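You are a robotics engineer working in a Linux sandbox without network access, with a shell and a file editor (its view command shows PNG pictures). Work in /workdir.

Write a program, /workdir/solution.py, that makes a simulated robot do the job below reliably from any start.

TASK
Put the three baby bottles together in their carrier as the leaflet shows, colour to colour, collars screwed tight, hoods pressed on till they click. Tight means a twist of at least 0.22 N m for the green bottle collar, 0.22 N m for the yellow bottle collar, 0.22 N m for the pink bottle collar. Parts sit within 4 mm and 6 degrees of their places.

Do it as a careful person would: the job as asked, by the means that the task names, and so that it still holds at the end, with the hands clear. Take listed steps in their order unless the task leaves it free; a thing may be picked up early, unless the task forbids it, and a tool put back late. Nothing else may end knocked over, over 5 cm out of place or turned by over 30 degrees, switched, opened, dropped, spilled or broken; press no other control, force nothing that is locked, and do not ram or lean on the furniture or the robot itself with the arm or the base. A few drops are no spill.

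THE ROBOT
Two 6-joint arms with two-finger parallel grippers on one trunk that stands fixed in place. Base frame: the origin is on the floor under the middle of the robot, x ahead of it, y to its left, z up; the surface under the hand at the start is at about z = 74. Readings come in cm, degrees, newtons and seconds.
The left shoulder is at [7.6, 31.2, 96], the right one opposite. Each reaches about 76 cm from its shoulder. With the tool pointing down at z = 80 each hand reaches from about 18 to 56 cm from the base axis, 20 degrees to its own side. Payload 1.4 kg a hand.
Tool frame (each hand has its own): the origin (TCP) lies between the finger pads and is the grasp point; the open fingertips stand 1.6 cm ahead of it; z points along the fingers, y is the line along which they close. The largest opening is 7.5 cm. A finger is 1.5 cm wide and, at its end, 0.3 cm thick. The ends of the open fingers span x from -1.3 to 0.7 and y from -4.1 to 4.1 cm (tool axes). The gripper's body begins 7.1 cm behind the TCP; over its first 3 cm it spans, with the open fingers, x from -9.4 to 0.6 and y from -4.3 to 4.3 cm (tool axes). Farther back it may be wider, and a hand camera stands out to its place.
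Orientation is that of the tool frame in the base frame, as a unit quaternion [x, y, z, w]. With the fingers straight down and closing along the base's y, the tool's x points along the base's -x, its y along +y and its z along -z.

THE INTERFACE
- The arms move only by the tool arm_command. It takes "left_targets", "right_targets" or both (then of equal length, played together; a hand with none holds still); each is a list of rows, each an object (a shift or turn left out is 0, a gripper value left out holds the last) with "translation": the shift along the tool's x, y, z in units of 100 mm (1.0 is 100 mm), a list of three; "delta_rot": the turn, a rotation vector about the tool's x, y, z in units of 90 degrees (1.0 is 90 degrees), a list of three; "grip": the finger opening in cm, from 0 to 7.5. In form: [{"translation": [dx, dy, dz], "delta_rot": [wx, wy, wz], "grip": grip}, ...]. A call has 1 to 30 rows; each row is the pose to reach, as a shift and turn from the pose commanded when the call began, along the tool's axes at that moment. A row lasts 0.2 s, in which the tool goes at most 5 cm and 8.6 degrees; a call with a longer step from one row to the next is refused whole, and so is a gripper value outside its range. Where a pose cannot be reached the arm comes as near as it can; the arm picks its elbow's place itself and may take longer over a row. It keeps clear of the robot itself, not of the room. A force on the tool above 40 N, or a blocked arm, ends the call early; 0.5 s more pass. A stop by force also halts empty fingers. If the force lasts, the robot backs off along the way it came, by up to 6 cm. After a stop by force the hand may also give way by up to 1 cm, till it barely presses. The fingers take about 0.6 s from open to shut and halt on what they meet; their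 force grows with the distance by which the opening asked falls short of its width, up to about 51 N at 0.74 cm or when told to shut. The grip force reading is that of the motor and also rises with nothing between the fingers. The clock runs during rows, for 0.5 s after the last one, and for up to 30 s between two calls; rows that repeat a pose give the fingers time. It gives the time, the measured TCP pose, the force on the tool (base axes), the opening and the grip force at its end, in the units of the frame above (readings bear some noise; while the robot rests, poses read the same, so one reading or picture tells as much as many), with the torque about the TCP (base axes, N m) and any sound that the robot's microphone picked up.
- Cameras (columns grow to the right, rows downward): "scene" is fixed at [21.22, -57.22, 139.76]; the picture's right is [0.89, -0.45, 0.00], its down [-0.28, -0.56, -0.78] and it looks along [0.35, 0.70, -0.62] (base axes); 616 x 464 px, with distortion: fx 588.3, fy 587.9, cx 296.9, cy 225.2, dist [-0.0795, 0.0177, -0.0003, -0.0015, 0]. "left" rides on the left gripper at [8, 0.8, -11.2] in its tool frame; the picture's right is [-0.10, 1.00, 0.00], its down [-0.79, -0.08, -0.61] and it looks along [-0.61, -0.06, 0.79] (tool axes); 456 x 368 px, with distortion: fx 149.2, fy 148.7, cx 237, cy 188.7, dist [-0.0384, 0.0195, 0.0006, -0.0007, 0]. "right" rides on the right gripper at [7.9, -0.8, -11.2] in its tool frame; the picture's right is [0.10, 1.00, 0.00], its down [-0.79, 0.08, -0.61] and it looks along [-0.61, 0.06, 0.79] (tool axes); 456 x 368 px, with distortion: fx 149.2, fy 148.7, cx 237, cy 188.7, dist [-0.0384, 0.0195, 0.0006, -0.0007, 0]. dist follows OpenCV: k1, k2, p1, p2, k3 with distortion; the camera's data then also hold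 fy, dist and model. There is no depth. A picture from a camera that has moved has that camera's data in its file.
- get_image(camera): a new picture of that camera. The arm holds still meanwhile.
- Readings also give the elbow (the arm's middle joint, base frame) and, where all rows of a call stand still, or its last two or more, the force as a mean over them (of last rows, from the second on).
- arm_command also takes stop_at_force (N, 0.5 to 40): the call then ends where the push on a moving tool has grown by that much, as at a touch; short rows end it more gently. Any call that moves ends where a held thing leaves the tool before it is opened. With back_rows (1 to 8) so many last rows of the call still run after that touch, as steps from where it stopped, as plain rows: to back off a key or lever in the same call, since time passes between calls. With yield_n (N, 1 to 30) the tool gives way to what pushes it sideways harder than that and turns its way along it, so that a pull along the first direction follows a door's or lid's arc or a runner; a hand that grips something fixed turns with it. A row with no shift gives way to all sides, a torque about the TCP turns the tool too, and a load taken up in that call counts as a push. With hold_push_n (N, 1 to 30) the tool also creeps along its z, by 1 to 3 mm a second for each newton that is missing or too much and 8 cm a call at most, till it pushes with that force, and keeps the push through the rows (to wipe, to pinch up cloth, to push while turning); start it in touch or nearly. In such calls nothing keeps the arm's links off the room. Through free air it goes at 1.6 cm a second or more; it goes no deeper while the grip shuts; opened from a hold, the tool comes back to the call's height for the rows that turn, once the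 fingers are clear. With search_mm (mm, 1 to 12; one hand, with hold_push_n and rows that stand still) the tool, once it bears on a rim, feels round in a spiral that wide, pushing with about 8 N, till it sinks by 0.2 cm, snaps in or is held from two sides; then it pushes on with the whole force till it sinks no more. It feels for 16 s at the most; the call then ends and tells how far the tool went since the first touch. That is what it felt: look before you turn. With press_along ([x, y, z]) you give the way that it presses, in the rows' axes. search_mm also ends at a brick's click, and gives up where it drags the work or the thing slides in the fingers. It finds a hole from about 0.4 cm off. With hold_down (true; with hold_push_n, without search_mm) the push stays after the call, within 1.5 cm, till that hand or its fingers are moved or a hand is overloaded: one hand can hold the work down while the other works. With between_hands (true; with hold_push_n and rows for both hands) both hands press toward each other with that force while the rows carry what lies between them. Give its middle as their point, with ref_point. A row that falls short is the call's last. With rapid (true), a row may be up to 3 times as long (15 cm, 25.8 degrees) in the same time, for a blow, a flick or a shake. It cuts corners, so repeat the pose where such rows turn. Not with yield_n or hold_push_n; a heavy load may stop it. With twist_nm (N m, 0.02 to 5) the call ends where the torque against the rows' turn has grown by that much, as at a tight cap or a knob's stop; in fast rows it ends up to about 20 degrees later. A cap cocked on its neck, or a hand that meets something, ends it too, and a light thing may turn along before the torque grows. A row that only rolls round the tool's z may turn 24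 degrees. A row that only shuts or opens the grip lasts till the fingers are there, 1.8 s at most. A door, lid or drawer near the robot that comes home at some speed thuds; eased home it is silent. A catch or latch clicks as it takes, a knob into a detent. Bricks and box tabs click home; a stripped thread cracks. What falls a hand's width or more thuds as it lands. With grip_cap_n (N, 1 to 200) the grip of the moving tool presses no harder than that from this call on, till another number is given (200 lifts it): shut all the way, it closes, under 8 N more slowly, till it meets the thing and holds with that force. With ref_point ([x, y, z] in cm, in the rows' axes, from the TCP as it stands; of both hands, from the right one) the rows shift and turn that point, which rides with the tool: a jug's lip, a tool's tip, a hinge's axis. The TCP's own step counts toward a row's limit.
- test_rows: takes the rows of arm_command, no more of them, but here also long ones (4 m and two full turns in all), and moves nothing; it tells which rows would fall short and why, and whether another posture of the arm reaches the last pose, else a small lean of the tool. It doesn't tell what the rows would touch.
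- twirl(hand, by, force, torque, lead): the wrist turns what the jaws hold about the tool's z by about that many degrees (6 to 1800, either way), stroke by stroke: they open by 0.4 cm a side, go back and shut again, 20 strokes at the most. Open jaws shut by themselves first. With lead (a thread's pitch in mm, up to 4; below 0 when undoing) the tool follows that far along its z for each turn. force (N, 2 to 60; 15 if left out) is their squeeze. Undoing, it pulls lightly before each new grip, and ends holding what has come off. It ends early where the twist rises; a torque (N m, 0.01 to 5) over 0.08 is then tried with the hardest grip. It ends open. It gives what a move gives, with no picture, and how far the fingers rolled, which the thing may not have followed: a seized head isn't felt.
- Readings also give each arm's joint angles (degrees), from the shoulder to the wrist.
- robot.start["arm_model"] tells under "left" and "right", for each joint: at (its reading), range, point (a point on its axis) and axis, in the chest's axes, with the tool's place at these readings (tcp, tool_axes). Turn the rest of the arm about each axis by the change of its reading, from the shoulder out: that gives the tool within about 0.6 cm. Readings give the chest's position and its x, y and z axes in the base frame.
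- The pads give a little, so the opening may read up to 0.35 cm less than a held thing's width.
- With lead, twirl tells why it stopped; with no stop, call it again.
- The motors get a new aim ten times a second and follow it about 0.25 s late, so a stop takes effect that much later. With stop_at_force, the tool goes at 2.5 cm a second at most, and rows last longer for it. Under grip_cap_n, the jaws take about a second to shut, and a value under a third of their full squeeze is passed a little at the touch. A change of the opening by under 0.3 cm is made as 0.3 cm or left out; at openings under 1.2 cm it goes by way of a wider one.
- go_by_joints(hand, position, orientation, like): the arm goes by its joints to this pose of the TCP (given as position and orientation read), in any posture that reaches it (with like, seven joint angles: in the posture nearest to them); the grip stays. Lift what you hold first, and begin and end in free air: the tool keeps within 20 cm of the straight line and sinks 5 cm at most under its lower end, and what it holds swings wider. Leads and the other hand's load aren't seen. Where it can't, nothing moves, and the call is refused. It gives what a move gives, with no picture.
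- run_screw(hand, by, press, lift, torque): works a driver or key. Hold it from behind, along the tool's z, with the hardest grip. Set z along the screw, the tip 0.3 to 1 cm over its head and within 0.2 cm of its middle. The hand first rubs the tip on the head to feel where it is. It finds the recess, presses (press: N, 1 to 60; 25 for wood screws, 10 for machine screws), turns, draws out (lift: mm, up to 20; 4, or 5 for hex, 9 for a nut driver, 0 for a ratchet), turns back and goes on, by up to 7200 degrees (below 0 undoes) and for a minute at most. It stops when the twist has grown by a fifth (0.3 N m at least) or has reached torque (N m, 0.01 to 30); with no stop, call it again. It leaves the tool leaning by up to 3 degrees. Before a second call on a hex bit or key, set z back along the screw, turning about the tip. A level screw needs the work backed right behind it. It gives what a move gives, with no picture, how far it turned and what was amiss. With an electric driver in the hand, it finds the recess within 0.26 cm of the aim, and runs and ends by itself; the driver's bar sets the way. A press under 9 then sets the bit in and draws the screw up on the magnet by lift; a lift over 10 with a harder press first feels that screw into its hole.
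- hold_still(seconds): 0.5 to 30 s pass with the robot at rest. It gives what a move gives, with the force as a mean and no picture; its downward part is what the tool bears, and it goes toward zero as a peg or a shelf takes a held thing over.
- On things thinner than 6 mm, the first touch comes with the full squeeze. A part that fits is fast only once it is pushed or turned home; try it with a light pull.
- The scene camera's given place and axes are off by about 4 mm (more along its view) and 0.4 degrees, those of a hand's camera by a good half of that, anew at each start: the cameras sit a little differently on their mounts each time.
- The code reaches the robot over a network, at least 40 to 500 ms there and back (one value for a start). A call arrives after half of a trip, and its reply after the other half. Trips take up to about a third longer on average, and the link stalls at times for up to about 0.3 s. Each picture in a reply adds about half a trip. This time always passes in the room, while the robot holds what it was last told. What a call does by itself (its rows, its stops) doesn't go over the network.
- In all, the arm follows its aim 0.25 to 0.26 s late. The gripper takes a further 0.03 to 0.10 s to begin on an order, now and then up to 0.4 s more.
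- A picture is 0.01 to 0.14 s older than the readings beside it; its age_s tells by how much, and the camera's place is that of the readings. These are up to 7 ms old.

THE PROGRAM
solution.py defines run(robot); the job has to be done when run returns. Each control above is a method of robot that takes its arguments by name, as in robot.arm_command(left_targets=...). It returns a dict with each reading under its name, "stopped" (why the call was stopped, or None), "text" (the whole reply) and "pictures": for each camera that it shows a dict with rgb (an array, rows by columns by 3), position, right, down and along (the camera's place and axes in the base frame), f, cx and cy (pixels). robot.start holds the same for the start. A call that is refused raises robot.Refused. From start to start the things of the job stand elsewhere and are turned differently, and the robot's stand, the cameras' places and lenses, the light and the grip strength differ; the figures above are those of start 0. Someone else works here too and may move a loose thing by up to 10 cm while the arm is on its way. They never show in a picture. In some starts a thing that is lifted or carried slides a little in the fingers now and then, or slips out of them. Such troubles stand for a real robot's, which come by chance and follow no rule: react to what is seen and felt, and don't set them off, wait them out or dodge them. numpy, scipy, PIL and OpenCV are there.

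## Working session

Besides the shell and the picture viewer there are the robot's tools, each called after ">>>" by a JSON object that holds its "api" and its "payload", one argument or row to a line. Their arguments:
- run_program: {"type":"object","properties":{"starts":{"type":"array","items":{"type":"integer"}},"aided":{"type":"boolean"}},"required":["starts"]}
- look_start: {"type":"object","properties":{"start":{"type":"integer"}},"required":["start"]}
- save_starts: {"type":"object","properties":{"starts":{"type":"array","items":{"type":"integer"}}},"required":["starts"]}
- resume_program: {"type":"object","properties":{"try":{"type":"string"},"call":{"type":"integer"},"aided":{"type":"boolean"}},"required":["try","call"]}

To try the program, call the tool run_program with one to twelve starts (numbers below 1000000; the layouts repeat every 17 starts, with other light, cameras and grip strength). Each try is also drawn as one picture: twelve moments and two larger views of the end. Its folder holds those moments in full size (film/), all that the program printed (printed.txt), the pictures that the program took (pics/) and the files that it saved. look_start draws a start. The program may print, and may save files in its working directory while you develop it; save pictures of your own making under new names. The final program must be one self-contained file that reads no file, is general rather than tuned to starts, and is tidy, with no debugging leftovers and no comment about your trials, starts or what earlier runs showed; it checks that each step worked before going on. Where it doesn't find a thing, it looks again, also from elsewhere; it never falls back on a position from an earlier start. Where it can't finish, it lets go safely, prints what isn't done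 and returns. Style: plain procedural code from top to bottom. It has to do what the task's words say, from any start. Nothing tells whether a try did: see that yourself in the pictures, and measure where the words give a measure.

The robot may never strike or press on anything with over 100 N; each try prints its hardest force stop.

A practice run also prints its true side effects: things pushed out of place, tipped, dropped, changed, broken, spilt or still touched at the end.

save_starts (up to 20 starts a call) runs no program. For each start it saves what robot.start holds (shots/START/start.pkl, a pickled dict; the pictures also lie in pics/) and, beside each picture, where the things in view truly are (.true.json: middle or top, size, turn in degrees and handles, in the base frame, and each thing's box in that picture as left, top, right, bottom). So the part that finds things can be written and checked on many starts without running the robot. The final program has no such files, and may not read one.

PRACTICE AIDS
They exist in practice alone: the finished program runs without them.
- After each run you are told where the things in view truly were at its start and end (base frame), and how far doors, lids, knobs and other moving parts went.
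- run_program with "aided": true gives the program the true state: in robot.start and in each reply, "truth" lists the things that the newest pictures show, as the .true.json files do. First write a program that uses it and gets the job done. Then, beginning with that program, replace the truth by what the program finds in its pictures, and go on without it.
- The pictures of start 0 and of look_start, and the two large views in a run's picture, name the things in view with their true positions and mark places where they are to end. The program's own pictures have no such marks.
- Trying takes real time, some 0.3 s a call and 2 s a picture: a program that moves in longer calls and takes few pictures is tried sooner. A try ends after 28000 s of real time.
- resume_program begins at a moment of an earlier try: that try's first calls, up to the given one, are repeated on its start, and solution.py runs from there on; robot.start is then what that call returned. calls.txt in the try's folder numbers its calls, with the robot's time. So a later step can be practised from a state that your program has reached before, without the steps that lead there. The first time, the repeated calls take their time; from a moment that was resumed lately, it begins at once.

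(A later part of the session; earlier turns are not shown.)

```bash
cd /workdir; cat src/c_vis.py
```

```text
# ---------------------------------------------------------------- pictures

def colour_maps(image):
    """How much each pixel looks like each colour, judged against the table's wood."""
    smooth = cv2.GaussianBlur(image, (0, 0), .6)
    logs = np.log(smooth + 8)
    red, blue = logs[..., 0] - logs[..., 1], logs[..., 2] - logs[..., 1]
    wood = (red > .1) & (red < .55) & (blue < -.22) & (blue > -.7) & (smooth[..., 1] > 60)
    if wood.sum() < 100:
        wood[:] = True
    red, blue = red - np.median(red[wood]), blue - np.median(blue[wood])
    light = smooth.max(-1) / max(np.median(smooth[wood][:, 1]), 1)
    lit = ramp(light, .2, .35)
    maps = {
        'green': ramp(-red, .28, .5) * ramp(blue + .35 * red, -.05, -.2) * lit,
        'pink': ramp(blue + .5 * red, .28, .45) * ramp(red, -.14, 0) * ramp(blue, .12, .3) * lit,
        'yellow': ramp(-blue - .6 * red, .15, .42) * ramp(red, -.42, -.3) * ramp(light, .3, .5),
        'blue': ramp(blue - red, .64, .98) * ramp(blue + .2 * red, .23, .4) * lit,
        'white': ramp(blue - red, .15, .34) * ramp(np.hypot(red + .16, blue - .29), .36, .24) * ramp(light, .62, .85),
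        'dark': ramp(light, .72, .58) * ramp(np.hypot(red + .18, blue - .33), .3, .2),
        'wood': ramp(np.hypot(red - .03, blue + .03), .2, .14) * ramp(light, .55, .7),
    }
    maps['plain'] = (1 - sum(maps[name] for name in COLOURS + ('blue', 'wood'))).clip(0)
    maps['shade'] = np.dstack([.6 * logs.mean(-1), 1.2 * red, 1.2 * blue])
    return {name: values.astype(np.float32) for name, values in maps.items()}


def project(picture, points):
    """Pixels of points; those far off the camera's axis land outside the picture."""
    local = (points - picture.eye) @ picture.axes
    depth = np.maximum(local[..., 2], .05 * np.abs(local).sum(-1) + 1e-6)
    x, y = local[..., 0] / depth, local[..., 1] / depth
    k1, k2, p1, p2, k3 = picture.distortion
    r2 = x * x + y * y
    gain = 1 + np.minimum(r2, 4) * (k1 + np.minimum(r2, 4) * (k2 + np.minimum(r2, 4) * k3))
    return picture.centre + picture.focal * np.stack([x * gain + 2 * p1 * x * y + p2 * (r2 + 2 * x * x),
                                                      y * gain + 2 * p2 * x * y + p1 * (r2 + 2 * y * y)], -1)


def sample(image, pixels):
    """Interpolated values at a row or a grid of pixels; zero outside the picture."""
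    if not pixels.size:
        return np.zeros(pixels.shape[:-1] + image.shape[2:])
    grid = np.ascontiguousarray(pixels, np.float32).reshape(len(pixels), -1, 2)
    return cv2.remap(image, grid, None, cv2.INTER_LINEAR).reshape(pixels.shape[:-1] + image.shape[2:])


def robot_bodies(job, camera):
    """Corner points of the robot's convex bodies, but for the camera that is looking."""
    bodies = [block_points(np.array([(-8, 15.5, -42, 42, 84), (-8, 15.5, -42, 42, 87)], float), 99)]
    for hand, arm in job.arms.items():
        position, frame = tool_pose(job, hand)
        blocks = hand_blocks(arm.opening)
        bodies += [position + block_points(block, 99) @ frame.T for block in (blocks[:-1] if hand == camera else blocks)]
        places = forward(hand, arm.q)[2]
        for start, end in zip(places[1:4], places[2:5]):
            bodies.append(np.vstack([place + 4.5 * np.vstack([EYE, -EYE]) for place in (start, end)]))
    return bodies


def free_depth(job, picture):
    """For each pixel, how far one sees before the robot or something big and dark is in the way."""
    height, width = picture.image.shape[:2]
    pixels = np.stack(np.meshgrid(np.arange(1, width, 3.), np.arange(1, height, 3.)), -1)
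    flat = cv2.undistortPoints(((pixels - picture.centre) / picture.focal).reshape(-1, 1, 2), EYE, picture.distortion)
    rays = unit(np.c_[flat[:, 0], np.ones(len(flat))] @ picture.axes.T).astype(np.float32)
    depth = np.full(len(rays), 999, np.float32)
    for corners in robot_bodies(job, picture.hand):
        planes = np.unique(ConvexHull(corners - picture.eye).equations.round(4), axis=0).astype(np.float32)
        slope = planes[:, :3] @ rays.T + 1e-9
        crossing = -planes[:, 3:] / slope
        enter, leave = np.where(slope < 0, crossing, 0).max(0), np.where(slope > 0, crossing, 999).min(0)
        depth = np.where((enter > 0) & (enter < leave), np.minimum(depth, enter), depth)
    depth = cv2.resize(depth.reshape(pixels.shape[:2]), None, fx=3, fy=3, interpolation=cv2.INTER_NEAREST)
    depth = cv2.copyMakeBorder(depth, 0, 3, 0, 3, cv2.BORDER_REPLICATE)[:height, :width]
    patches = ndimage.label(cv2.morphologyEx(picture.maps['dark'], cv2.MORPH_OPEN, np.ones((5, 5))) > .5)[0]
    depth[(patches > 0) & (np.bincount(patches.ravel())[patches] > 2500)] = 0
    return cv2.erode(depth, np.ones((5, 5)), borderValue=0)


def take_picture(job, camera):
    shot = job.robot.get_image(camera=camera)['pictures'][camera]
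    left, _, right = np.linalg.svd(np.array([shot['right'], shot['down'], shot['along']], float).T)
    image = shot['rgb'].astype(np.float32)
    picture = Record(hand=camera if camera in SIDE else None, slots=job.cameras[camera], image=image,
                     maps=colour_maps(image), given=(np.array(shot['position'], float), left @ right),
                     focal=np.array([shot['f'], shot['fy']]), centre=np.array([shot['cx'], shot['cy']]),
                     distortion=np.array(shot['dist'], float))
    picture.eye, picture.axes, _ = camera_pose(job, picture)
    picture.depth = free_depth(job, picture)
    return picture


def in_view(picture, points):
    return sample(picture.depth, project(picture, points)) > np.linalg.norm(points - picture.eye, axis=-1)


# ---------------------------------------------------------------- outlines

# By how many pixels a whole outline may be found shifted (two ways) or swollen.
OUTLINE_SPREAD = np.array([.17, .17, .45])
# Corners of the outline that the end of a wide open finger shows to its camera, in the tool frame.
FINGERTIP = np.array([(-2, 3.82, 0), (-.56, 3.82, 1.6), (.52, 3.82, 1.6), (.52, 4.11, 1.6), (.52, 4.38, 0)])


def ray_hits(profile, foot, axis, eye, points):
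    """How far each ray from the eye through a point runs till it meets a round body."""
    rays, start = unit(points - eye), eye - foot
    rise = rays @ axis + 1e-9
    across, off = rays - np.outer(rise, axis), start - (start @ axis) * axis
    a, b, c = (across ** 2).sum(1) + 1e-9, across @ off, off @ off
    root = np.sqrt(np.maximum(b * b - a * (c - profile[:, 0].max() ** 2), 0))
    ends = (profile[[0, -1], 1, None] - start @ axis) / rise
    near, far = np.maximum((-b - root) / a, ends.min(0)).clip(0), np.minimum((root - b) / a, ends.max(0))
    hit, distance = far > near, np.full(len(points), np.inf)
    t = near[hit, None] + (far - near)[hit, None] * np.linspace(.01, .99, 24)
    radius = np.interp(start @ axis + rise[hit, None] * t, profile[1:-1, 1], profile[1:-1, 0])
    distance[hit] = np.where(c + 2 * b[hit, None] * t + a[hit, None] * t * t < radius ** 2, t, np.inf).min(1)
    return distance


def arc(radius, height, start, end, sense, spacing):
    """Outline rows (radius, height, bearing, tangent) along part of a circle."""
    count = int(round((end - start) * radius / spacing))
    return [(radius, height, start + (end - start) * (i + .5) / count, 0, 0, sense) for i in range(count)]


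def outline(kind, foot, axis, eye, spacing):
    """Points on the edges of a part's colour as seen from the eye, their normals out of the colour,
    and which of them lie on the rim of its bore."""
    profile = PROFILE[kind]
    axes = frame_about(axis, np.cross(axis, unit(eye - foot)))
    out, _, above = view = (eye - foot) @ axes
    step = np.diff(profile, axis=0)
    facing = (profile[:-1, 0] * step[:, 1] + step[:, 0] * (above - profile[:-1, 1])) / (np.maximum(step[:, 1], 1e-6) * (out + 1e-6))
    limb = np.arccos(np.clip(facing, -1, 1))
    rows, last = [], len(step) - (kind == 'bottle')
    for i in range(last):
        count = max(1, int(round(np.hypot(*step[i]) / spacing))) * (abs(facing[i]) < 1)
        rows += [(*(profile[i] + step[i] * (k + .5) / count), limb[i], *unit(step[i]), 0) for k in range(count)]
        if i + 1 < last:
            rows += arc(*profile[i + 1], limb[i], limb[i + 1], 1, min(spacing, profile[i + 1, 0] / 3))
    outer, top = len(rows), profile[-1, 1]
    if kind == 'bottle' and out > 3.5:
        rows += arc(BORE[kind], top, 0, .85 * limb[-2], -1, spacing)
    if kind == 'collar' and above > top + .25 * out:
        rows += arc(BORE[kind], top, 0, 1.5, -1, spacing)
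    if kind == 'ring':
        rows += arc(BORE[kind], top, 0, 1.3, -1, spacing) + arc(BORE[kind], profile[0, 1], 1.9, np.pi, -1, spacing) * int(above > .5 * out)
    radius, height, bearing, outward, upward, around = np.reshape(rows, (-1, 6)).T
    cos, sin = np.cos(bearing), np.sin(bearing)
    points = np.c_[radius * cos, radius * sin, height]
    normals = unit(np.cross(points - view, np.c_[outward * cos - around * sin, outward * sin + around * cos, upward]))
    inner = np.arange(len(rows)) >= outer
    keep = np.isinf(ray_hits(profile, 0 * UP, UP, view, points + .08 * normals)) | inner
    if kind == 'vent' and axis[2] > .7:  # low down, the stand hides it
        keep &= foot[2] + height > TABLE + 6.2
    points, normals = (np.vstack([half[keep], half[keep] * [1, -1, 1]]) @ axes.T for half in (points, normals))
    return foot + points, normals, np.tile(inner[keep], 2)


def point_spacing(picture, place):
    return max(.2, 2 * np.linalg.norm(place - picture.eye) / picture.focal[0])


def unhidden(picture, pieces, points, inner, colour, own=None):
    """Which points neither lie behind another piece nor blend with one of their colour."""
    clear, distance = np.ones(len(points), bool), np.linalg.norm(points - picture.eye, axis=1)
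    middle = unit((points - picture.eye).sum(0))
    for piece in pieces:
        offset = piece.foot + 4 * piece.axis - picture.eye
        if piece is not own and np.linalg.norm(offset - (offset @ middle) * middle) < 12:
            clear &= ray_hits(SOLID[piece.kind] * [1.06, 1], piece.foot, piece.axis, picture.eye, points) > distance
            if piece.colour == colour:
                clear &= np.isinf(ray_hits(PROFILE[piece.kind] * [1.06, 1], piece.foot, piece.axis, picture.eye, points)) | inner
    return clear


def pieces_at(part, foot, axes):
    """The single pieces of a part at this pose; a partly built bottle has several."""
    return [Record(part=part, kind=kind, colour=colour, foot=foot + lift * axes[:, 2], axis=axes[:, 2], across=axes[:, 1])
            for kind, (colour, lift) in part.pieces.items()]


def pieces_of(job, parts):
    return [piece for part in parts for piece in pieces_at(part, *part_pose(job, part))]


def find_edges(picture, colour, points, normals, reach):
    """Pixels from each point to the colour's edge along its normal, how clear that edge is, and its way."""
    pixels = project(picture, points)
    way = (project(picture, points + .02 * normals) - pixels) / .02
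    scale = np.linalg.norm(way, axis=1)
    way /= scale[:, None]
    steps = np.arange(-reach, reach + .01, .5)
    lines = pixels[:, None] + np.arange(-reach - 2, reach + 2.01, .5)[:, None] * way[:, None]

    def sides(name):
        values = ndimage.uniform_filter1d(sample(picture.maps[name], lines), 4, axis=1, origin=-2)
        return values[:, :-8], values[:, 5:-3]

    drop = np.subtract(*sides(colour))
    if colour == 'white':  # in shadow or before something white, only a step in shade is left of its edge
        contrast = np.linalg.norm(np.subtract(*sides('shade')), axis=-1)
        drop = sides('plain')[0] * (1 - np.exp(-contrast / .1)) * (.7 + .3 * drop.clip(0))
    best = np.argmax(drop * (1 - .4 * (steps / reach) ** 2), 1)
    offset = steps[best]
    for _ in range(2):
        shades = sample(picture.image, pixels[:, None] + (offset[:, None] + np.arange(-2.25, 2.3, .5))[..., None] * way[:, None])
        inside, outside = shades[:, :2].mean(1), shades[:, -2:].mean(1)
        grey = unit(inside + outside)
        contrast = inside - outside - .7 * grey * ((inside - outside) * grey).sum(1, keepdims=True)
        share = ((shades[:, 2:-2] - outside[:, None]) * contrast[:, None]).sum(2) / np.maximum(((inside - outside) * contrast).sum(1), 1)[:, None]
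        offset = offset + np.clip((share.clip(-.15, 1.15).sum(1) - 3) / 2, -1, 1)
    clarity = ramp(drop[np.arange(len(best)), best], .25, .55) * ramp(np.linalg.norm(contrast, axis=1), 4, 14)
    return offset, clarity, way, scale


def measure_piece(job, picture, pieces, piece, twists, reach):
    """Edge offsets of one piece and how they depend on the unknowns, or None if it is out of view."""
    if not in_view(picture, piece.foot + np.outer(PROFILE[piece.kind][:, 1], piece.axis) + 2 * np.vstack([EYE, -EYE])[:, None]).any():
        return None
    points, normals, inner = outline(piece.kind, piece.foot, piece.axis, picture.eye, point_spacing(picture, piece.foot))
    sideways = (points - piece.foot) @ piece.across
    points = points - np.outer(sideways * job.mean[piece.part.slots[5]], piece.across)
    shown = in_view(picture, points) & unhidden(picture, pieces, points, inner & (piece.kind != 'ring'), piece.colour, piece)
    if piece.kind in ('collar', 'hood') and angle_between(unit(picture.eye - piece.foot), piece.axis) > 36:
        shown &= (points - piece.foot) @ piece.axis < PROFILE[piece.kind][-1, 1] - .05  # seen aslant, the top shines
    if shown.sum() < 5:
        return None
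    points, normals, sideways = points[shown], normals[shown], sideways[shown]
    offset, clarity, way, scale = find_edges(picture, piece.colour, points, normals, reach)
    rows = scale[:, None] * (np.c_[normals, np.cross(points, normals)] @ twists)
    rows[:, piece.part.slots[5]] = -scale * sideways * (normals @ piece.across)
    rows[:, picture.slots[6]] = piece.colour != 'white'
    offset -= rows[:, picture.slots[6]] * job.mean[picture.slots[6]]
    return Record(piece=piece, rows=rows, offset=offset, clarity=clarity, bias=np.c_[way, np.ones(len(way))])


def measure_finger(job, picture, side, twists, reach):
    """The same for a wide open finger in its own camera's picture; it tells how that camera is mounted."""
    if not picture.hand or job.arms[picture.hand].opening < OPEN - .1:
        return None
    position, frame = tool_pose(job, picture.hand)
    corners = position + FINGERTIP * [1, side, 1] @ frame.T
    points = np.linspace(corners[:-1], corners[1:], 9)[1::2]
    normals = side * unit(np.cross(np.diff(corners, axis=0), points - picture.eye))
    points, normals = points.reshape(-1, 3), normals.reshape(-1, 3)
    offset, clarity, way, scale = find_edges(picture, 'dark', points, normals, min(reach, 9))
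    rows = scale[:, None] * (np.c_[normals, np.cross(points, normals)] @ twists)
    return Record(piece=None, rows=rows, offset=offset, clarity=clarity, bias=np.c_[way, np.ones(len(way))])


def pixel_doubt(job, picture, part, twists):
    """By about how many pixels the part may lie off its expected place in the picture."""
    foot, axes = part_pose(job, part)
    middle = foot + 3 * axes[:, 2]
    rows = (twists[:3] + np.cross(twists[3:].T, middle).T) * picture.focal[0] / np.linalg.norm(middle - picture.eye)
    return np.sqrt(np.trace(rows @ job.cov @ rows.T))


def track(job, picture, widest=14, guess=0):
    """Correct the estimate by a picture, from coarse to fine; tells each part how it was seen."""
    parts = [part for part in job.parts if part.known and not part.doubted]
    start, information, sightings = job.mean.copy(), 0 * job.cov, []
    job.mean, identity = start + guess, np.eye(len(start))
    for reach in [level for level in (14, 9, 6, 4, 3, 2) if level <= widest]:
        picture.eye, picture.axes, camera_twists = camera_pose(job, picture)
        twists = {part: part_twists(job, part) - camera_twists for part in parts}
        needs = {part: max(3, 2.5 * pixel_doubt(job, picture, part, twists[part])) for part in parts}
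        if reach > 1.6 * max(needs.values(), default=0):
            continue
        pieces = pieces_of(job, parts)
        sightings = [measure_piece(job, picture, pieces, piece, twists[piece.part], min(reach, np.ceil(needs[piece.part])))
                     for piece in pieces if piece.kind != 'ring' or len(piece.part.pieces) == 1]
        sightings += [measure_finger(job, picture, side, tool_twists(job, picture.hand) - camera_twists, reach) for side in (-1, 1)]
        sightings, change = [s for s in sightings if s], 0 * start
        for round_ in range(4):
            information, pull = 0 * job.cov, 0 * start
            for s in sightings:
                misfit = (s.offset - s.rows @ change) / max(.6, reach / (2 + round_))
                weight = s.clarity / (1 + misfit ** 2) / (.25 * max(1, len(misfit) / 30))
                used = np.flatnonzero(s.rows.any(0))
                rows = np.c_[s.rows[:, used], s.offset]
                shared = s.bias.T @ (rows * weight[:, None])
                block = rows.T @ (rows * weight[:, None]) - shared.T @ np.linalg.solve(s.bias.T @ (s.bias * weight[:, None]) + np.diag(OUTLINE_SPREAD ** -2), shared)
                information[np.ix_(used, used)] += block[:-1, :-1]
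                pull[used] += block[:-1, -1]
            change = np.linalg.solve(identity + job.cov @ information, job.cov @ pull + start - job.mean)
        job.mean += change
    cov = np.linalg.solve(identity + job.cov @ information, job.cov)
    job.cov = (cov + cov.T) / 2
    picture.eye, picture.axes, _ = camera_pose(job, picture)
    for part in job.parts:
        mine = [s for s in sightings if s.piece and s.piece.part is part and s.piece.colour == part.colour]
        matches = np.concatenate([[]] + [s.clarity * (abs(s.offset - s.rows @ change) < 1.1) for s in mine])
        part.shown, part.fit = len(matches), matches.sum() / max(len(matches), 1)


# ---------------------------------------------------------------- finding parts

GRID_STEP, CELL = .4, 10
GRID = np.stack(np.meshgrid(np.arange(14, 78, GRID_STEP), np.arange(-56, 68, GRID_STEP), indexing='ij'), -1)


def template_scores(picture, pieces, part, height, axes, wanted):
    """How well a part would match the picture with its middle over each wanted spot, and that view's weight."""
    axis, colour, half = axes[:, 2], picture.maps[part.colour], PROFILE[part.kind][1:-1, 1].mean()
    middles = np.dstack([GRID, np.full(GRID.shape[:2], height + half * axis[2])])
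    feet, rays = middles - half * axis, middles - picture.eye
    weights = ramp(picture.focal[0] / np.linalg.norm(rays, axis=-1), 1.2, 5) * in_view(picture, middles)
    if part.kind == 'bottle':  # seen from its top, it shows hardly any colour
        weights *= ramp(unit(rays) @ axis, -.97, -.8)
    near_colour = sample(cv2.dilate(colour, np.ones((31, 31) if part.kind == 'ring' else (9, 9))), project(picture, middles))
    wanted, scores = wanted & (near_colour > .5) & (weights > 0), np.zeros(GRID.shape[:2])
    for corner in np.unique(np.argwhere(wanted) // CELL, axis=0) * CELL:
        spots = tuple((corner + np.argwhere(wanted[corner[0]:corner[0] + CELL, corner[1]:corner[1] + CELL])).T)
        centre = feet[spots].mean(0)
        spacing, own, edges = 1.5 * point_spacing(picture, centre), pieces_at(part, centre, axes), []
        for piece in own:
            if piece.colour == part.colour:
                points, normals, inner = outline(piece.kind, piece.foot, axis, picture.eye, spacing)
                edges.append([values[unhidden(picture, own, points, inner, part.colour, piece)] for values in (points, normals, inner)])
        points, normals, inner = map(np.concatenate, zip(*edges))
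        if len(points) < 6:
            continue
        shown = unhidden(picture, pieces, points, inner, part.colour)
        points = points + (feet[spots] - centre)[:, None]
        shown = shown & in_view(picture, points)
        inside, outside = (sample(colour, project(picture, points + sense * max(.3, .5 * spacing) * normals)) for sense in (-1, 1))
        scores[spots] = (inside * (1 - outside) * shown).sum(1) / np.maximum(shown.sum(1), .6 * len(normals))
        weights[spots] *= shown.mean(1) ** 2
        if part.kind == 'hood':  # unlike a collar, it has no hole
            scores[spots] *= .5 + .5 * sample(colour, project(picture, feet[spots][:, None] + np.outer([2, 2.6, 3.3], axis))).min(1)
        if list(part.pieces) == ['bottle']:  # its top end is a bare neck
            scores[spots] *= .5 + .5 * sample(picture.maps['plain'], project(picture, feet[spots][:, None] + np.outer([10.3, 11], axis))).max(1)
    return scores, weights


def attitudes(job, part):
    """The heights of its foot and the axes with which a part is sought."""
    fallen = part.doubted and part.kind in LYING and part not in job.targets.values()
    return [(part.rest, EYE)] + [(TABLE + LYING[part.kind][0], lying_axes(part.kind, yaw)) for yaw in range(0, 360 * fallen, 15)]


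def part_scores(job, part, pictures, pieces, free):
    """How well a part matches all pictures in each of its attitudes at each free spot."""
    scores = []
    for height, axes in attitudes(job, part):
        views = [template_scores(picture, pieces, part, height, axes, free) for picture in pictures]
        scores.append(sum(score * weight for score, weight in views) / np.maximum(sum(weight for _, weight in views), .4))
    return np.array(scores, np.float32)


def find(job, parts, pictures, threshold, near=None):
    """Search the table for these parts; those of one colour share its best spots out. Returns the poses found."""
    def within(place, distance):
        return np.linalg.norm(GRID - place[:2], axis=-1) < distance

    others = [part for part in job.parts if part.known and not part.doubted and part not in parts]
    pieces, found = pieces_of(job, others), {}
    free = job.room[(*(GRID - ROOM_CORNER[:2]).astype(int).transpose(2, 0, 1), 2)] > 0
    if near is not None:
        free &= within(near, 14)
    for colour in COLOURS + ('blue', 'white'):
        if colour == 'white':  # the carrier and the leaflet are white as well
            threshold = max(threshold, .6)
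        for part in others:
            if not part.hand:
                free &= ~within(part_pose(job, part)[0], 4.6 + (colour == 'white') if 'ring' in part.pieces else 3)
        group = [part for part in parts if part.colour == colour]
        alike = {(part.kind, part.doubted): part for part in group}
        alike = {key: part_scores(job, part, pictures, pieces, free) for key, part in alike.items()}
        scores, zones = [alike[part.kind, part.doubted] for part in group], []
        left = np.max([0 * free] + [score.max(0) for score in scores], 0)
        while left.max() > threshold and len(zones) < 8:
            zones.append(within(GRID[np.unravel_index(left.argmax(), left.shape)], 3.5) & (left > 0))
            left[zones[-1]] = 0
        table = np.reshape([[score[:, zone].max() for zone in zones] for score in scores], (len(group), len(zones)))
        for i, j in zip(*linear_sum_assignment(table * (table > threshold), maximize=True)):
            if table[i, j] > threshold:
                attitude, *spot = np.unravel_index((scores[i] * zones[j]).argmax(), scores[i].shape)
                (height, axes), middle = attitudes(job, group[i])[attitude], GRID[tuple(spot)]
                found[group[i]] = np.r_[middle - PROFILE[group[i].kind][1:-1, 1].mean() * axes[:2, 2], height], axes
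                free &= ~within(middle, 3.5)
    return found
```

```bash
cd /workdir; cat src/d_room.py src/e_move.py src/f_look.py
```

```text
# ---------------------------------------------------------------- room to move

ROOM_CORNER, ROOM_SIZE = np.array([0, -80, TABLE]), (100, 160, 40)
BOARD_SLOPE, BOARD_HEIGHT = 2.4, 28
# Upright discs (radius, height) that cover each kind of part.
COVER = {'ring': [(4.5, .8), (3.3, 3.8)],
         'bottle': [(2.7, .5), (2.7, 3), (2.7, 6), (2.7, 8.7), (1.9, 11.2)],
         'vent': [(.5, 0), (.5, 2), (.5, 4), (1.3, 6.5), (1.75, 9)],
         'teat': [(1.75, .6), (1.2, 1.9), (.6, 4.15)],
         'collar': [(2.35, .3), (2.35, 2.6)],
         'hood': [(2.3, .3), (2.3, 2), (2.3, 4)]}
STAND_COVER = [(4.5, 1), (1, 5.5)]


def map_room(job, pictures):
    """Note where the bare table shows. Wide patches without it are taken for the wall
    (beyond the table's ends) or for something that leans back as the leaflet does."""
    cells = np.dstack([*np.indices(ROOM_SIZE[:2]), np.zeros(ROOM_SIZE[:2])]) + ROOM_CORNER
    wood, views = np.zeros(ROOM_SIZE[:2]), np.full(ROOM_SIZE[:2], 1e-6)
    for picture in pictures:
        weight = in_view(picture, cells) * unit(picture.eye - cells)[..., 2] ** 4
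        wood += weight * sample(picture.maps['wood'], project(picture, cells))
        views += weight
    table = ndimage.binary_opening(wood / views > .4, np.ones((2, 2)))
    feet = np.array([part_pose(job, part)[0] for part in job.parts])
    table |= np.linalg.norm(cells[:, :, None] - feet, axis=-1).min(-1) < 4.5
    wide = ndimage.binary_opening(np.pad(~table, 12, constant_values=True), np.ones((11, 11)))[12:-12, 12:-12]
    past_edge = cells[..., 0] > feet[:, 0].min()
    behind = np.cumsum(wide & past_edge, 0) > 0
    height = np.minimum(BOARD_SLOPE * np.cumsum(behind, 0), BOARD_HEIGHT)
    height[:, ((past_edge & ~wide).sum(0) <= 8) & (cells[0, :, 1] > 0)] = 99
    job.room = ndimage.distance_transform_edt(np.arange(ROOM_SIZE[2]) >= height[..., None]) - .5


def obstacles(job, ignored=()):
    """Upright cylinders (x, y, radius, top) round all that rests on the table."""
    rows = [(x, y, radius, TABLE + top) for x, y, _ in job.sockets.values() for radius, top in STAND_COVER]
    resting = [part for part in job.parts if part.known and not part.hand and part not in ignored]
    for piece in pieces_of(job, resting):
        slant = np.hypot(*piece.axis[:2])
        for radius, height in COVER[piece.kind]:
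            x, y, z = piece.foot + height * piece.axis
            rows.append((x, y, radius, z + radius * slant))
    return np.reshape(rows, (-1, 4))


def hand_points(job, opening, load=None):
    """Points over the hand and what it holds, in the tool frame."""
    points = [block_points(block, 1 if block[0, 4] > -3 else 2) for block in hand_blocks(opening)]
    if load:
        foot, axes = own_pose(job, load)
        bearings = np.linspace(0, 2 * np.pi, 12, endpoint=False)
        circle = np.c_[np.cos(bearings), np.sin(bearings)] @ axes[:, :2].T
        points += [foot + height * axes[:, 2] + radius * circle for radius, height in [(COVER[load.kind][0][0], 0)] + COVER[load.kind]]
    return np.vstack(points)


def arm_points(job, hand, q, points):
    """These points of the hand, and some on the underside of the forearm, at joint readings q."""
    position, frame = tool_pose(job, hand, q)
    elbow, knuckle, wrist = forward(hand, q)[2][2:5]
    line = np.vstack([np.linspace(elbow, knuckle, 9)[3:], (knuckle + wrist) / 2])
    underside = line[:, None] + [(0, 0, -4), (3, 0, -2.5), (-3, 0, -2.5), (0, 3, -2.5), (0, -3, -2.5)]
    return np.vstack([position + points @ frame.T, *underside])


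def clearance(job, points, cylinders):
    """The gap between these points and everything but the table's top, up to 4 cm."""
    cells = np.clip(np.round(points - ROOM_CORNER).astype(int), 0, np.array(ROOM_SIZE) - 1)
    gap = min(4, job.room[tuple(cells.T)].min())
    low, high = points.min(0), points.max(0)
    margin = cylinders[:, 2:3] + 4
    near = cylinders[(cylinders[:, 3] > low[2] - 4) & ((cylinders[:, :2] > low[:2] - margin) & (cylinders[:, :2] < high[:2] + margin)).all(1)]
    if len(near):
        x, y, z = points[points[:, 2] < near[:, 3].max() + 4].T[:, :, None]
        gap = np.maximum(np.hypot(x - near[:, 0], y - near[:, 1]) - near[:, 2], z - near[:, 3]).min(initial=gap)
    return gap if low[2] > TABLE else min(gap, low[2] - TABLE)


def joint_slack(q):
    return min((q - JOINT_RANGE[:, 0]).min(), (JOINT_RANGE[:, 1] - q).min())


def own_clearance(hand, q):
    """How far the hand stays outside the zones that the robot keeps free round its plate and shoulder."""
    position, frame, places, _ = forward(hand, q)
    centres = np.vstack([position + np.array([(0, 0, 0), (-4.2, 0, -7.2), (6.1, 0, -11.8)]) @ frame.T, places[3:5]])
    radii = np.array([0, 3.1, 0, 3.6, 1.5])
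    outside = np.c_[centres[:3, 0] - 20.8, abs(centres[:3, 2] - 85.6) - 1.6]
    plate = np.linalg.norm(outside.clip(0), axis=1) + outside.max(1).clip(None, 0) - radii[:3]
    shoulder = np.linalg.norm(centres - [6, 30 * SIDE[hand], 95.3], axis=1) - radii - 10.7
    return min(plate.min(), shoulder.min())


# ---------------------------------------------------------------- moving

PARKED = (24, 44, 99, 25, 5)        # x, y to the hand's own side, z, yaw and lean of an idle hand
MOST_LEAD = 5


def pace(hand, start, end, stride):
    """Even steps from one set of joint angles to another, none longer than `stride` or twice as many degrees."""
    poses = [forward(hand, q)[:2] for q in np.linspace(start, end, 7)]
    longest = max(max(np.linalg.norm(p - p0), np.degrees(np.linalg.norm(cv2.Rodrigues(f0.T @ f)[0])) / 2)
                  for (p0, f0), (p, f) in zip(poses, poses[1:]))
    return list(np.linspace(start, end, 1 + max(1, int(np.ceil(6 * longest / stride))))[1:])


def aim_afresh(arm):
    """Count further moves from where the arm is now."""
    arm.aim, arm.lead = arm.q.copy(), np.zeros(6)


def command(job, hand, aims, opening=None, stride=3.3, rest=4, **options):
    """Send the arm through these joint aims and let it come to rest. A stop raises RuntimeError."""
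    arm, aims = job.arms[hand], [np.clip(q, JOINT_RANGE[:, 0] + 1, JOINT_RANGE[:, 1] - 1) for q in aims]
    steps = [q for start, end in zip([arm.aim] + aims, aims) for q in pace(hand, start, end, stride)] + aims[-1:] * rest
    for first in range(0, len(steps), 30):
        position, frame = forward(hand, arm.aim)[:2]
        rows = []
        for q in steps[first:first + 30]:
            next_position, next_frame = forward(hand, q)[:2]
            rows.append({'translation': (frame.T @ (next_position - position) / 10).tolist(),
                         'delta_rot': (Rotation.from_matrix(frame.T @ next_frame).as_rotvec(degrees=True) / 90).tolist()})
            if opening is not None:
                rows[-1]['grip'] = float(np.clip(opening, 0, OPEN))
        try:
            job.reply = job.robot.arm_command(**{hand + '_targets': rows}, **options)
        except job.robot.Refused as refusal:
            raise RuntimeError(f'the {hand} arm refused a move: {refusal}') from refusal
        read(job, job.reply)
        arm.aim, arm.asked = q, arm.asked if opening is None else opening
        job.snapped |= 'snap' in str(job.reply.get('heard'))
        if job.reply['stopped']:
            aim_afresh(arm)
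            raise RuntimeError(f'the {hand} arm was stopped: {job.reply["stopped"]}')


def move_joints(job, hand, goal, **options):
    """Move through free air, aiming ahead by as much as the soft joints have lately fallen short."""
    arm = job.arms[hand]
    command(job, hand, [goal + arm.lead], **options)
    arm.lead = np.clip(arm.lead + .6 * (goal - arm.q), -MOST_LEAD, MOST_LEAD)


def nudge(job, hand, position, frame, stride=.5, **options):
    goal = joints_for(job, hand, position, frame)
    if joint_slack(goal) < .1:
        raise RuntimeError(f'the {hand} hand does not reach so far')
    move_joints(job, hand, goal, stride=stride, **options)


def settle(job, hand, position, frame, tolerance, point=PAD):
    """Nudge the tool till the given point of it is about where this pose would have it."""
    def miss():
        now_position, now_frame = tool_pose(job, hand)
        shift = position + frame @ point - now_position - now_frame @ point
        return max(np.linalg.norm(shift * [1, 1, .6]), tolerance * np.abs(frame - now_frame).max() / .03)

    for tries in range(6):
        if miss() < tolerance + .02 * tries:
            return
        nudge(job, hand, position, frame)
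    if miss() > tolerance + .35:
        raise RuntimeError(f'the {hand} hand does not get into place')


def lower(job, hand, position, frame, heights):
    """Go down through these heights over a pose till something holds the tool up or pushes it aside.
    Returns the height reached."""
    arm = job.arms[hand]
    for height in heights:
        lead = arm.lead
        nudge(job, hand, position + height * UP, frame)
        *aside, reached = tool_pose(job, hand)[0] - position
        if reached > height + .33 or np.hypot(*aside) > .8:
            arm.lead = lead
            break
    return reached


def press(job, hand, poses, force, **options):
    """While in touch: go through these poses, but for their height, pushing straight down with this force."""
    height, aims = tool_pose(job, hand)[0][2], []
    for position, frame in poses:
        q = joints_for(job, hand, np.r_[position[:2], height], frame)
        read_position, _, places, axes = forward(hand, q)
        aims.append(q + job.arms[hand].lead + COMPLIANCE * (np.cross(axes, read_position - places) @ (-force * UP)) / 100)
    command(job, hand, aims, **{'stride': .5, 'rest': 1, **options})


def relax(job, hand):
    """Stop pushing."""
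    command(job, hand, [job.arms[hand].q + job.arms[hand].lead], stride=.5, rest=0)


def withdraw(job, hand, way):
    """Rise a little, and go on along this way."""
    position, frame = tool_pose(job, hand)
    move_joints(job, hand, joints_for(job, hand, position + UP, frame), stride=.4, rest=2)
    move_joints(job, hand, joints_for(job, hand, position + UP + way, frame), stride=.8)


def set_fingers(job, hand, opening, force=None):
    command(job, hand, [job.arms[hand].aim], opening, rest=1, **({'grip_cap_n': force} if force else {}))


def held_by(job, hand):
    return next((part for part in job.parts if part.hand == hand), None)


def route(job, hand, goal, points, cylinders):
    """Joint angles to pass through on the way to the goal: at most one lifted pose near each end."""
    def gap(q):
        if joint_slack(q) < -.1 or own_clearance(hand, q) < .2:
            return -9
        placed = arm_points(job, hand, q, points)
        return min(clearance(job, placed, cylinders), placed[:, 2].min() - TABLE, 3 * own_clearance(hand, q))

    def lifted(q):
        position, frame = forward(hand, q)[:2]
        outward = unit((position - [6, 30 * SIDE[hand], 0]) * [1, 1, 0])
        shifts = [out * outward for out in (0, -5, 5, -10, 10)] + [(ahead, 0, 0) for ahead in (3, 6)]
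        others = [inverse(hand, position + up * UP + shift, frame) for up in (.5, 3, 6, 10, 14, 18, 22) for shift in shifts]
        return [q] + [other for other in others if joint_slack(other) > 3 and own_clearance(hand, other) > 1]

    def length(a, b):
        return np.linalg.norm((a - b) * [.8, .8, .7, .3, .2, .1])

    def leg(a, b):
        key = a.tobytes() + b.tobytes()
        if key not in legs:
            legs[key] = 4
            for q in pace(hand, a, b, 2):
                legs[key] = min(legs[key], gap(q) + max([0] + [lack - .08 * length(q, end) for end, lack in lacks]))
                if legs[key] < .5:
                    break
        return legs[key]

    start, legs = job.arms[hand].q, {}
    lacks = [(end, min(2.6 - gap(end), 5)) for end in (start, goal)]
    ends = lifted(goal)
    ways = sorted(((a, b) for a in lifted(start) for b in ends), key=lambda way: length(start, way[0]) + length(*way) + length(way[1], goal))
    best, best_gap = None, .5
    for a, b in ways:
        if leg(start, a) > best_gap and leg(b, goal) > best_gap and leg(a, b) > best_gap:
            best, best_gap = (a, b), min(leg(start, a), leg(b, goal), leg(a, b))
            if best_gap > 2.2:
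                break
    if best is None:
        raise RuntimeError(f'the {hand} hand has no clear way')
    return [q for q in best if q is not start and q is not goal] + [goal]


def travel(job, hand, position, frame, opening=None):
    """Go round everything to a pose in free air; the other arm gets out of the way first."""
    other = 'left' if hand == 'right' else 'right'
    if job.working == other:
        park(job, other)
    job.working, arm, load = hand, job.arms[hand], held_by(job, hand)
    if abs(arm.aim - arm.q).max() > 2 * MOST_LEAD:
        aim_afresh(arm)
    points = hand_points(job, max(arm.opening, opening or 0), load)
    for q in route(job, hand, joints_for(job, hand, position, frame), points, obstacles(job)):
        move_joints(job, hand, q, opening=opening)
        if np.linalg.norm(forward(hand, q)[0] - forward(hand, arm.q)[0]) > .8:
            move_joints(job, hand, q)
    if load:
        shake(job, load, load.play / 6)


def view_pose(hand, x, y, z, yaw, lean):
    return np.array([x, SIDE[hand] * y, z], float), tool_frame(SIDE[hand] * yaw, lean)


def park(job, hand):
    travel(job, hand, *view_pose(hand, *PARKED))
    job.working = None


# ---------------------------------------------------------------- keeping watch

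# Two rounds of poses, given as PARKED is, from which a hand's camera overlooks the table.
ROUNDS = ([PARKED, (36, 34, 100, 5, 22), (41, 10, 100, -15, 20), (29, 12, 100, -25, 0)],
          [(28, 32, 99, -10, 0), (42, 24, 99, -10, 30), (40, 2, 99, -35, 25), (27, 2, 99, -40, 5)])
DRIFT = np.array([.01, .01, 0, 0, 0])


def fits(part, bar):
    """Whether enough of a part's outline was to be seen in the last picture, and this share of it matched."""
    return part.shown >= 10 and part.fit >= bar


def misfits(part, bar):
    return part.shown >= 10 and part.fit < bar


def doubt(job, part):
    """Note that a part has to be sought; whatever is in the carrier goes with it."""
    part.doubted = True
    if part in job.targets.values():
        for other in job.parts:
            other.doubted |= other.over is not None or other in job.targets.values()


def swing(job, part, angle):
    """Turn a held part in the fingers, about the line along which they close."""
    pivot, rotation = part.origin + GRIP[part.kind].height * part.frame[:, 2], turn([0, angle, 0])
    part.origin, part.frame = pivot + rotation @ (part.origin - pivot), rotation @ part.frame


def follow(job, part, picture, before):
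    """Seek a part that is not where it was expected, first close by and then farther off.
    `before` is the estimate without this picture; it is returned with what was changed in it."""
    kept, fields, fit = (job.mean, job.cov), [dict(vars(other)) for other in job.parts], part.fit
    in_carrier, place = part in job.targets.values(), part_pose(job, part)[0]
    if in_carrier and any(fits(target, .6) for target in job.targets.values()):
        return before
    for guess in (0, 30, -30, 60, -60) if part.hand and part.kind != 'teat' else (0, 'afar')[:1 + (not part.hand)]:
        if guess == 'afar':
            pose = find(job, [part], [picture], .62, place).get(part)
            if pose and in_carrier and np.linalg.norm(pose[0] - place) > 1.5:
                doubt(job, part)
            if not pose or in_carrier:
                break
        job.mean, job.cov = before[0].copy(), before[1].copy()
        if guess == 'afar':
            put_at(job, part, *pose, .2)
        elif in_carrier:
            shake_carrier(job, .7)
        else:
            if guess:
                swing(job, part, guess)
            shake(job, part, part.play)
        widened = job.mean.copy(), job.cov.copy()
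        track(job, picture)
        if fits(part, max(.7 if guess else .5, fit + .25)):
            return widened
        job.mean, job.cov = kept
        for other, values in zip(job.parts, fields):
            vars(other).update(values)
    return before


def lock_on(job, picture):
    """Track a picture. While it is unsure where the camera points, several guesses at that are tried;
    if none makes most outlines match, the picture is passed over."""
    mean, cov, rows = job.mean, job.cov, np.degrees(camera_pose(job, picture)[2][3:])
    variances, ways = np.linalg.eigh(rows @ cov @ rows.T)
    if variances.max() < 1:
        track(job, picture)
        return
    steps = 1.5 * (np.argwhere(np.ones((5, 5, 5))) - 2)
    for step in sorted(steps, key=np.linalg.norm)[:57]:
        track(job, picture, guess=cov @ rows.T @ ways @ (step / np.sqrt(variances)))
        if sum(part.shown * (part.fit - .6) for part in job.parts) >= 0:
            return
        job.mean, job.cov = mean, cov
    for part in job.parts:
        part.shown = 0


def look(job, camera):
    """Take a picture and correct the estimate by it."""
    picture = take_picture(job, camera)
    for part in job.parts:
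        shake(job, part, part.play / 18 if part.hand else DRIFT)
    before = job.mean.copy(), job.cov.copy()
    lock_on(job, picture)
    for part in job.parts:
        bar = .7 if part.hand and part.kind == 'vent' else .42
        if misfits(part, bar) and not part.doubted and part.hand in (None, camera):
            before = follow(job, part, picture, before)
    for part in job.parts:
        part.seen |= fits(part, .3)
    picture.eye, picture.axes, _ = camera_pose(job, picture)
    return picture


def survey(job):
    """Look the table over with all cameras, and find afresh what is in doubt and all that might be
    taken for it. Returns the pictures."""
    colours = {part.colour for part in job.parts if part.doubted} & set(COLOURS)
    wanted = [part for part in job.parts if part.doubted or not part.known
              or part.colour in colours and not (part.hand or part.over or part in job.targets.values())]
    views, pictures = ROUNDS[job.surveys % 2], []
    job.surveys += 1
    for hand in SIDE:
        park(job, hand)
    for camera, view in [('scene', None)] + [(hand, view) for hand in SIDE for view in views]:
        if view:
            travel(job, camera, *view_pose(camera, *view))
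        picture = look(job, camera)
        pictures.append((job.reply, picture))
        plain = find(job, [part for part in wanted if not part.known and not part.doubted], [picture], .75)
        for part, pose in plain.items():
            put_at(job, part, *pose)
        if plain:
            track(job, picture, 4)
    found = find(job, wanted, [picture for _, picture in pictures], .35)
    for part in wanted:
        part.doubted = part not in found
        if part in found:
            put_at(job, part, *found[part], .2)
    for reply, picture in pictures:
        read(job, reply)
        track(job, picture)
    return [picture for _, picture in pictures]
```

```bash
cd /workdir; cat src/g_plan.py
```

```text
# ---------------------------------------------------------------- choosing grips

# How each kind is gripped: the height on it, its width there, the force and how far to lift it out.
GRIP = {'bottle': Record(height=10.5, width=3.5, force=15, lift=5),
        'vent': Record(height=8.85, width=3.45, force=12, lift=6),
        'teat': Record(height=1.92, width=2, force=3, lift=5),
        'collar': Record(height=1.25, width=4.6, force=15, lift=5),
        'hood': Record(height=1.5, width=4.35, force=15, lift=5.5)}
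# How each kind is seated: its foot's height over the bottle's; then, over that seat, the heights at which
# it is lined up first and last, those it is lowered through, and the one that it has to get below;
# how closely it is lined up, and by how much it may seem to lean once it is let go.
SEAT = {'bottle': Record(height=0, hover=6.5, last=3.7, steps=(2.9, 2.3, 1.7, .4, -.15), home=1, tolerance=.08, tilt=5),
        'vent': Record(height=2.7, hover=10.5, last=9.2, steps=(8.3, 7.5, 5, 2.6, 1.1), home=1.8, tolerance=.2),
        'teat': Record(height=11.3, hover=3.5, last=1.1, steps=(.5, -.05), home=.7, tolerance=.06, tilt=5),
        'collar': Record(height=10.6, hover=7, last=2.4, steps=(1.6, 1, .4, -.2), home=.5, tolerance=.08, tilt=7),
        'hood': Record(height=12.3, hover=5.5, last=1.6, steps=(.9, .3, -.25), home=.5, tolerance=.08, tilt=9)}
ROOM_TO_TAKE, ROOM_TO_LEAVE = 2.1, 1.7      # by how much the fingers open wider than a part
YAW_STEP = 15
# How far the fingers may lean against a part's axis when it stands and when it lies.
LEANS, WIDE_LEANS = range(-30, 51, 5), range(-90, 91, 5)


def name(part):
    return f'the {part.colour} {part.kind}'


def usual_hold(height, lean):
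    """Foot and axis, in the tool frame, of a part that is gripped at this height and lean."""
    axis = tool_frame(0, lean)[2]
    return PAD - (height + .25 * min(1, abs(lean) / 30)) * axis, axis


def actual_hold(job, part):
    foot, axes = own_pose(job, part)
    return foot, axes[:, 2]


def standing_hold(kind, hold):
    """The hold by which to stand a part on the table. Where the hand can't lean as far as that
    would take, a squat part is put on its edge, from where it tips onto its foot."""
    foot, axis = hold
    lean = np.degrees(np.arctan2(-axis[0], -axis[2]))
    tilt = np.clip(lean - np.clip(lean, -35, 42), -35, 35) * (kind not in ('bottle', 'vent'))
    upward = turn([0, -tilt, 0]) @ axis
    return foot - PROFILE[kind][1, 0] * np.sin(np.radians(abs(tilt))) * upward, upward


def pose_for(hold, foot, axes, yaw):
    """The tool pose that has a part, held so, at this foot and these axes."""
    frame = axes @ turn(yaw * UP) @ frame_about(hold[1]).T
    return foot - frame @ hold[0], frame


def seat_pose(job, kind, target, above=0):
    """Where a part's foot and axes belong on its ring or bottle."""
    foot, axes = part_pose(job, target)
    return foot + (SEAT[kind].height + POCKET_FLOOR * (target.kind == 'ring') + above) * axes[:, 2], axes


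def cheapest(options):
    return min(options, key=lambda option: option.cost, default=None)


def lean_cost(lean):
    return ((lean - 8) / 31) ** 2


def stances(job, hand, hold, foot, axes, opening, cylinders, rise, aslant=False):
    """All yaws about a part at which the hand can be there and `rise` above, each with a cost.
    With `aslant`, the hand may also come in along its fingers."""
    points, found = hand_points(job, opening), {}
    for yaw in range(0, 360, YAW_STEP):
        position, frame = pose_for(hold, foot, axes, yaw)
        lean = np.degrees(np.arctan2(-frame[2, 0], -frame[2, 2]))
        if not -45 < lean < 58 or abs(frame[2, 1]) > (.7 if is_upright(axes) else .2):
            continue
        if joint_slack(inverse(hand, position, frame)) < .1:
            continue
        for way in [UP, -frame[:, 2]][:1 + aslant]:
            joints = [joints_for(job, hand, position + height * way, frame) for height in (0, rise / 3, rise)]
            slack, own = min(map(joint_slack, joints)), min(own_clearance(hand, q) for q in joints)
            if slack < 3 or own < .6:
                continue
            gap = min(clearance(job, arm_points(job, hand, q, points), cylinders) for q in joints)
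            cost = (abs(joints[0][5]) / 120 + abs(joints[0][4] - 90) / 50 + lean_cost(lean) + .5 * (way is not UP)
                    + 1.5 * ramp(slack, 12, 3) ** 2 + 1.5 * ramp(min(q[2] for q in joints), 58, 31) ** 2
                    + 2 * ramp(own, 2.5, .6) ** 2 + 3 * ramp(gap, 1.8, .2) ** 2)
            if gap > .2 and (yaw not in found or cost < found[yaw].cost):
                found[yaw] = Record(hand=hand, hold=hold, yaw=yaw, way=way, cost=cost)
    return found


def grips(job, part, foot, axes, cylinders, rise, styles=None, aslant=False, standing=False):
    """The best stance about a part at this pose for each style of grip (hand and lean) that has one."""
    grip, found = GRIP[part.kind], {}
    for hand, lean in styles or [(hand, lean) for hand in SIDE for lean in (LEANS if is_upright(axes) else WIDE_LEANS)]:
        hold = usual_hold(grip.height, lean)
        hold = standing_hold(part.kind, hold) if standing else hold
        stance = cheapest(stances(job, hand, hold, foot, axes, grip.width + ROOM_TO_TAKE, cylinders, rise, aslant).values())
        if stance:
            found[hand, lean] = stance
    return found


def ways_to_take(job, part, cylinders, styles=None):
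    foot, axes = part_pose(job, part)
    return grips(job, part, foot, axes, cylinders, GRIP[part.kind].lift, styles, part.kind != 'vent' or not is_upright(axes))


def finished_bottles(job):
    """Upright cylinders round the bottles as they will stand in the end."""
    return np.array([(*part_pose(job, target)[0][:2], radius, TABLE + top)
                     for target in job.targets.values() for radius, top in ((2.7, 9.5), (2.3, 15), (1, 16.5))])


def will_be_blocked(job, part):
    """Whether a part would be hard to get at once the bottles stand in the carrier."""
    gone = [other for other in job.parts if other.kind in STEPS[:STEPS.index(part.kind) + 1]]
    cylinders = np.vstack([obstacles(job, gone), finished_bottles(job)])
    return not any(way.cost < 4 for lean in sorted(LEANS, key=lean_cost) for hand in SIDE
                   for way in ways_to_take(job, part, cylinders, [(hand, lean)]).values())


def free_spots(job, part, radius):
    """Bare places of this radius amid the parts, the roomiest and most central first."""
    spots = np.stack(np.meshgrid(np.arange(26, 60, 2), np.arange(-24, 34, 2)), -1).reshape(-1, 2)
    spots = spots[(spots @ job.spread[:, :2].T + job.spread[:, 2]).max(1) < 0]
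    cylinders = obstacles(job, [part])
    room = (np.linalg.norm(spots[:, None] - cylinders[:, :2], axis=-1) - cylinders[:, 2]).min(1)
    room = np.minimum(room, job.room[tuple((spots - ROOM_CORNER[:2]).astype(int).T)][:, 0])
    chosen = []
    for index in np.argsort(np.linalg.norm(spots - [38, 0], axis=1) / 6 - np.minimum(room, 7)):
        if room[index] > radius and all(np.linalg.norm(spots[index] - spot[:2]) > 5 for spot in chosen):
            chosen.append(np.r_[spots[index], TABLE])
    return chosen[:10]


def resting_poses(job, part, lying):
    """Feet and axes with which a part can be put down: upright, and if asked also on its side."""
    poses = [(spot, EYE) for spot in ([job.sockets[part]] if part.kind == 'vent' else free_spots(job, part, 3.6))]
    half = SOLID[part.kind][-1, 1] / 2
    for spot in free_spots(job, part, half + 2)[:3 * lying]:
        for axes in (lying_axes(part.kind, yaw) for yaw in range(0, 360, 45)):
            poses.append((np.r_[spot[:2] - half * axes[:2, 2], TABLE + LYING[part.kind][0]], axes))
    return poses


def plan_grip(job, part, aside=False):
    """The best grip on a part. Where that can't seat it, or it is only to be moved aside,
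    the plan also tells where to put it down again."""
    def best(ways, few):
        return sorted(ways, key=lambda style: ways[style].cost)[:6 if few else None]

    around, lift, upright = obstacles(job, [part, part.over]), GRIP[part.kind].lift, is_upright(part_pose(job, part)[1])
    takes = ways_to_take(job, part, around)
    for (hand, lean), stance in takes.items():  # what has failed is not tried again at once
        stance.cost += 1.5 * sum(hand == tried[0] and abs(lean - tried[1]) < 8 for tried in part.styles_tried)
    puts = grips(job, part, *seat_pose(job, part.kind, part.target), obstacles(job, [part, part.target]), SEAT[part.kind].hover)
    plans = [Record(cost=takes[style].cost + puts[style].cost, style=style, stance=takes[style], detour=[])
             for style in takes if style in puts and not aside]
    if takes and puts and not any(plan.cost < 5 for plan in plans):
        later = around if part.kind == 'bottle' else np.vstack([around, finished_bottles(job)])
        for foot, axes in resting_poses(job, part, not upright):
            standing = is_upright(axes)
            there = grips(job, part, foot, axes, around, lift, best(takes, upright), standing=standing)
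            back = there and grips(job, part, foot, axes, later, lift, best(puts, True) if standing else None)
            if back:
                first = min(there, key=lambda style: takes[style].cost + there[style].cost)
                onward = min(back[style].cost + (puts[style].cost if style in puts else 9 + lean_cost(style[1])) for style in back)
                plans.append(Record(cost=takes[first].cost + there[first].cost + onward + 3 + 3 * part.relays,
                                    style=first, stance=takes[first], detour=[(foot, axes)]))
    if not plans:
        doubt(job, part)
        raise RuntimeError(f'no hand can take {name(part)} to its place')
    return cheapest(plans)


def plan_stroke(job, bottle):
    """The stance at which to grip a collar for screwing, with the angle it can be turned from there."""
    foot, axes = seat_pose(job, 'collar', bottle)
    grip, cylinders, strokes = GRIP['collar'], obstacles(job, [bottle]), []
    for hand in SIDE:
        for lean in LEANS:
            found = stances(job, hand, usual_hold(grip.height, lean), foot, axes, grip.width + ROOM_TO_LEAVE, cylinders, 4)
            for yaw, first in found.items():
                costs = [first.cost]
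                while len(costs) < 9 and (yaw - YAW_STEP * len(costs)) % 360 in found:
                    costs.append(found[(yaw - YAW_STEP * len(costs)) % 360].cost)
                    span = YAW_STEP * (len(costs) - 1)
                    strokes.append(Record(**{**vars(first), 'span': span, 'cost': max(costs) + lean_cost(lean) + 300 / span}))
    if not strokes:
        raise RuntimeError(f'no hand can turn the {bottle.colour} collar')
    return cheapest(strokes)


def plan_press(job, bottle):
    """The stance at which the shut fingers touch the top of a hood."""
    foot, axes = seat_pose(job, 'hood', bottle)
    cylinders, options = obstacles(job, [bottle]), []
    for hand in SIDE:
        for lean in LEANS:
            for option in stances(job, hand, usual_hold(PROFILE['hood'][-1, 1] + .8, lean), foot, axes, 0, cylinders, 3).values():
                option.cost += 3 * lean_cost(lean)
                options.append(option)
    if not options:
        raise RuntimeError(f'no hand can press the {bottle.colour} hood')
    return cheapest(options)
```

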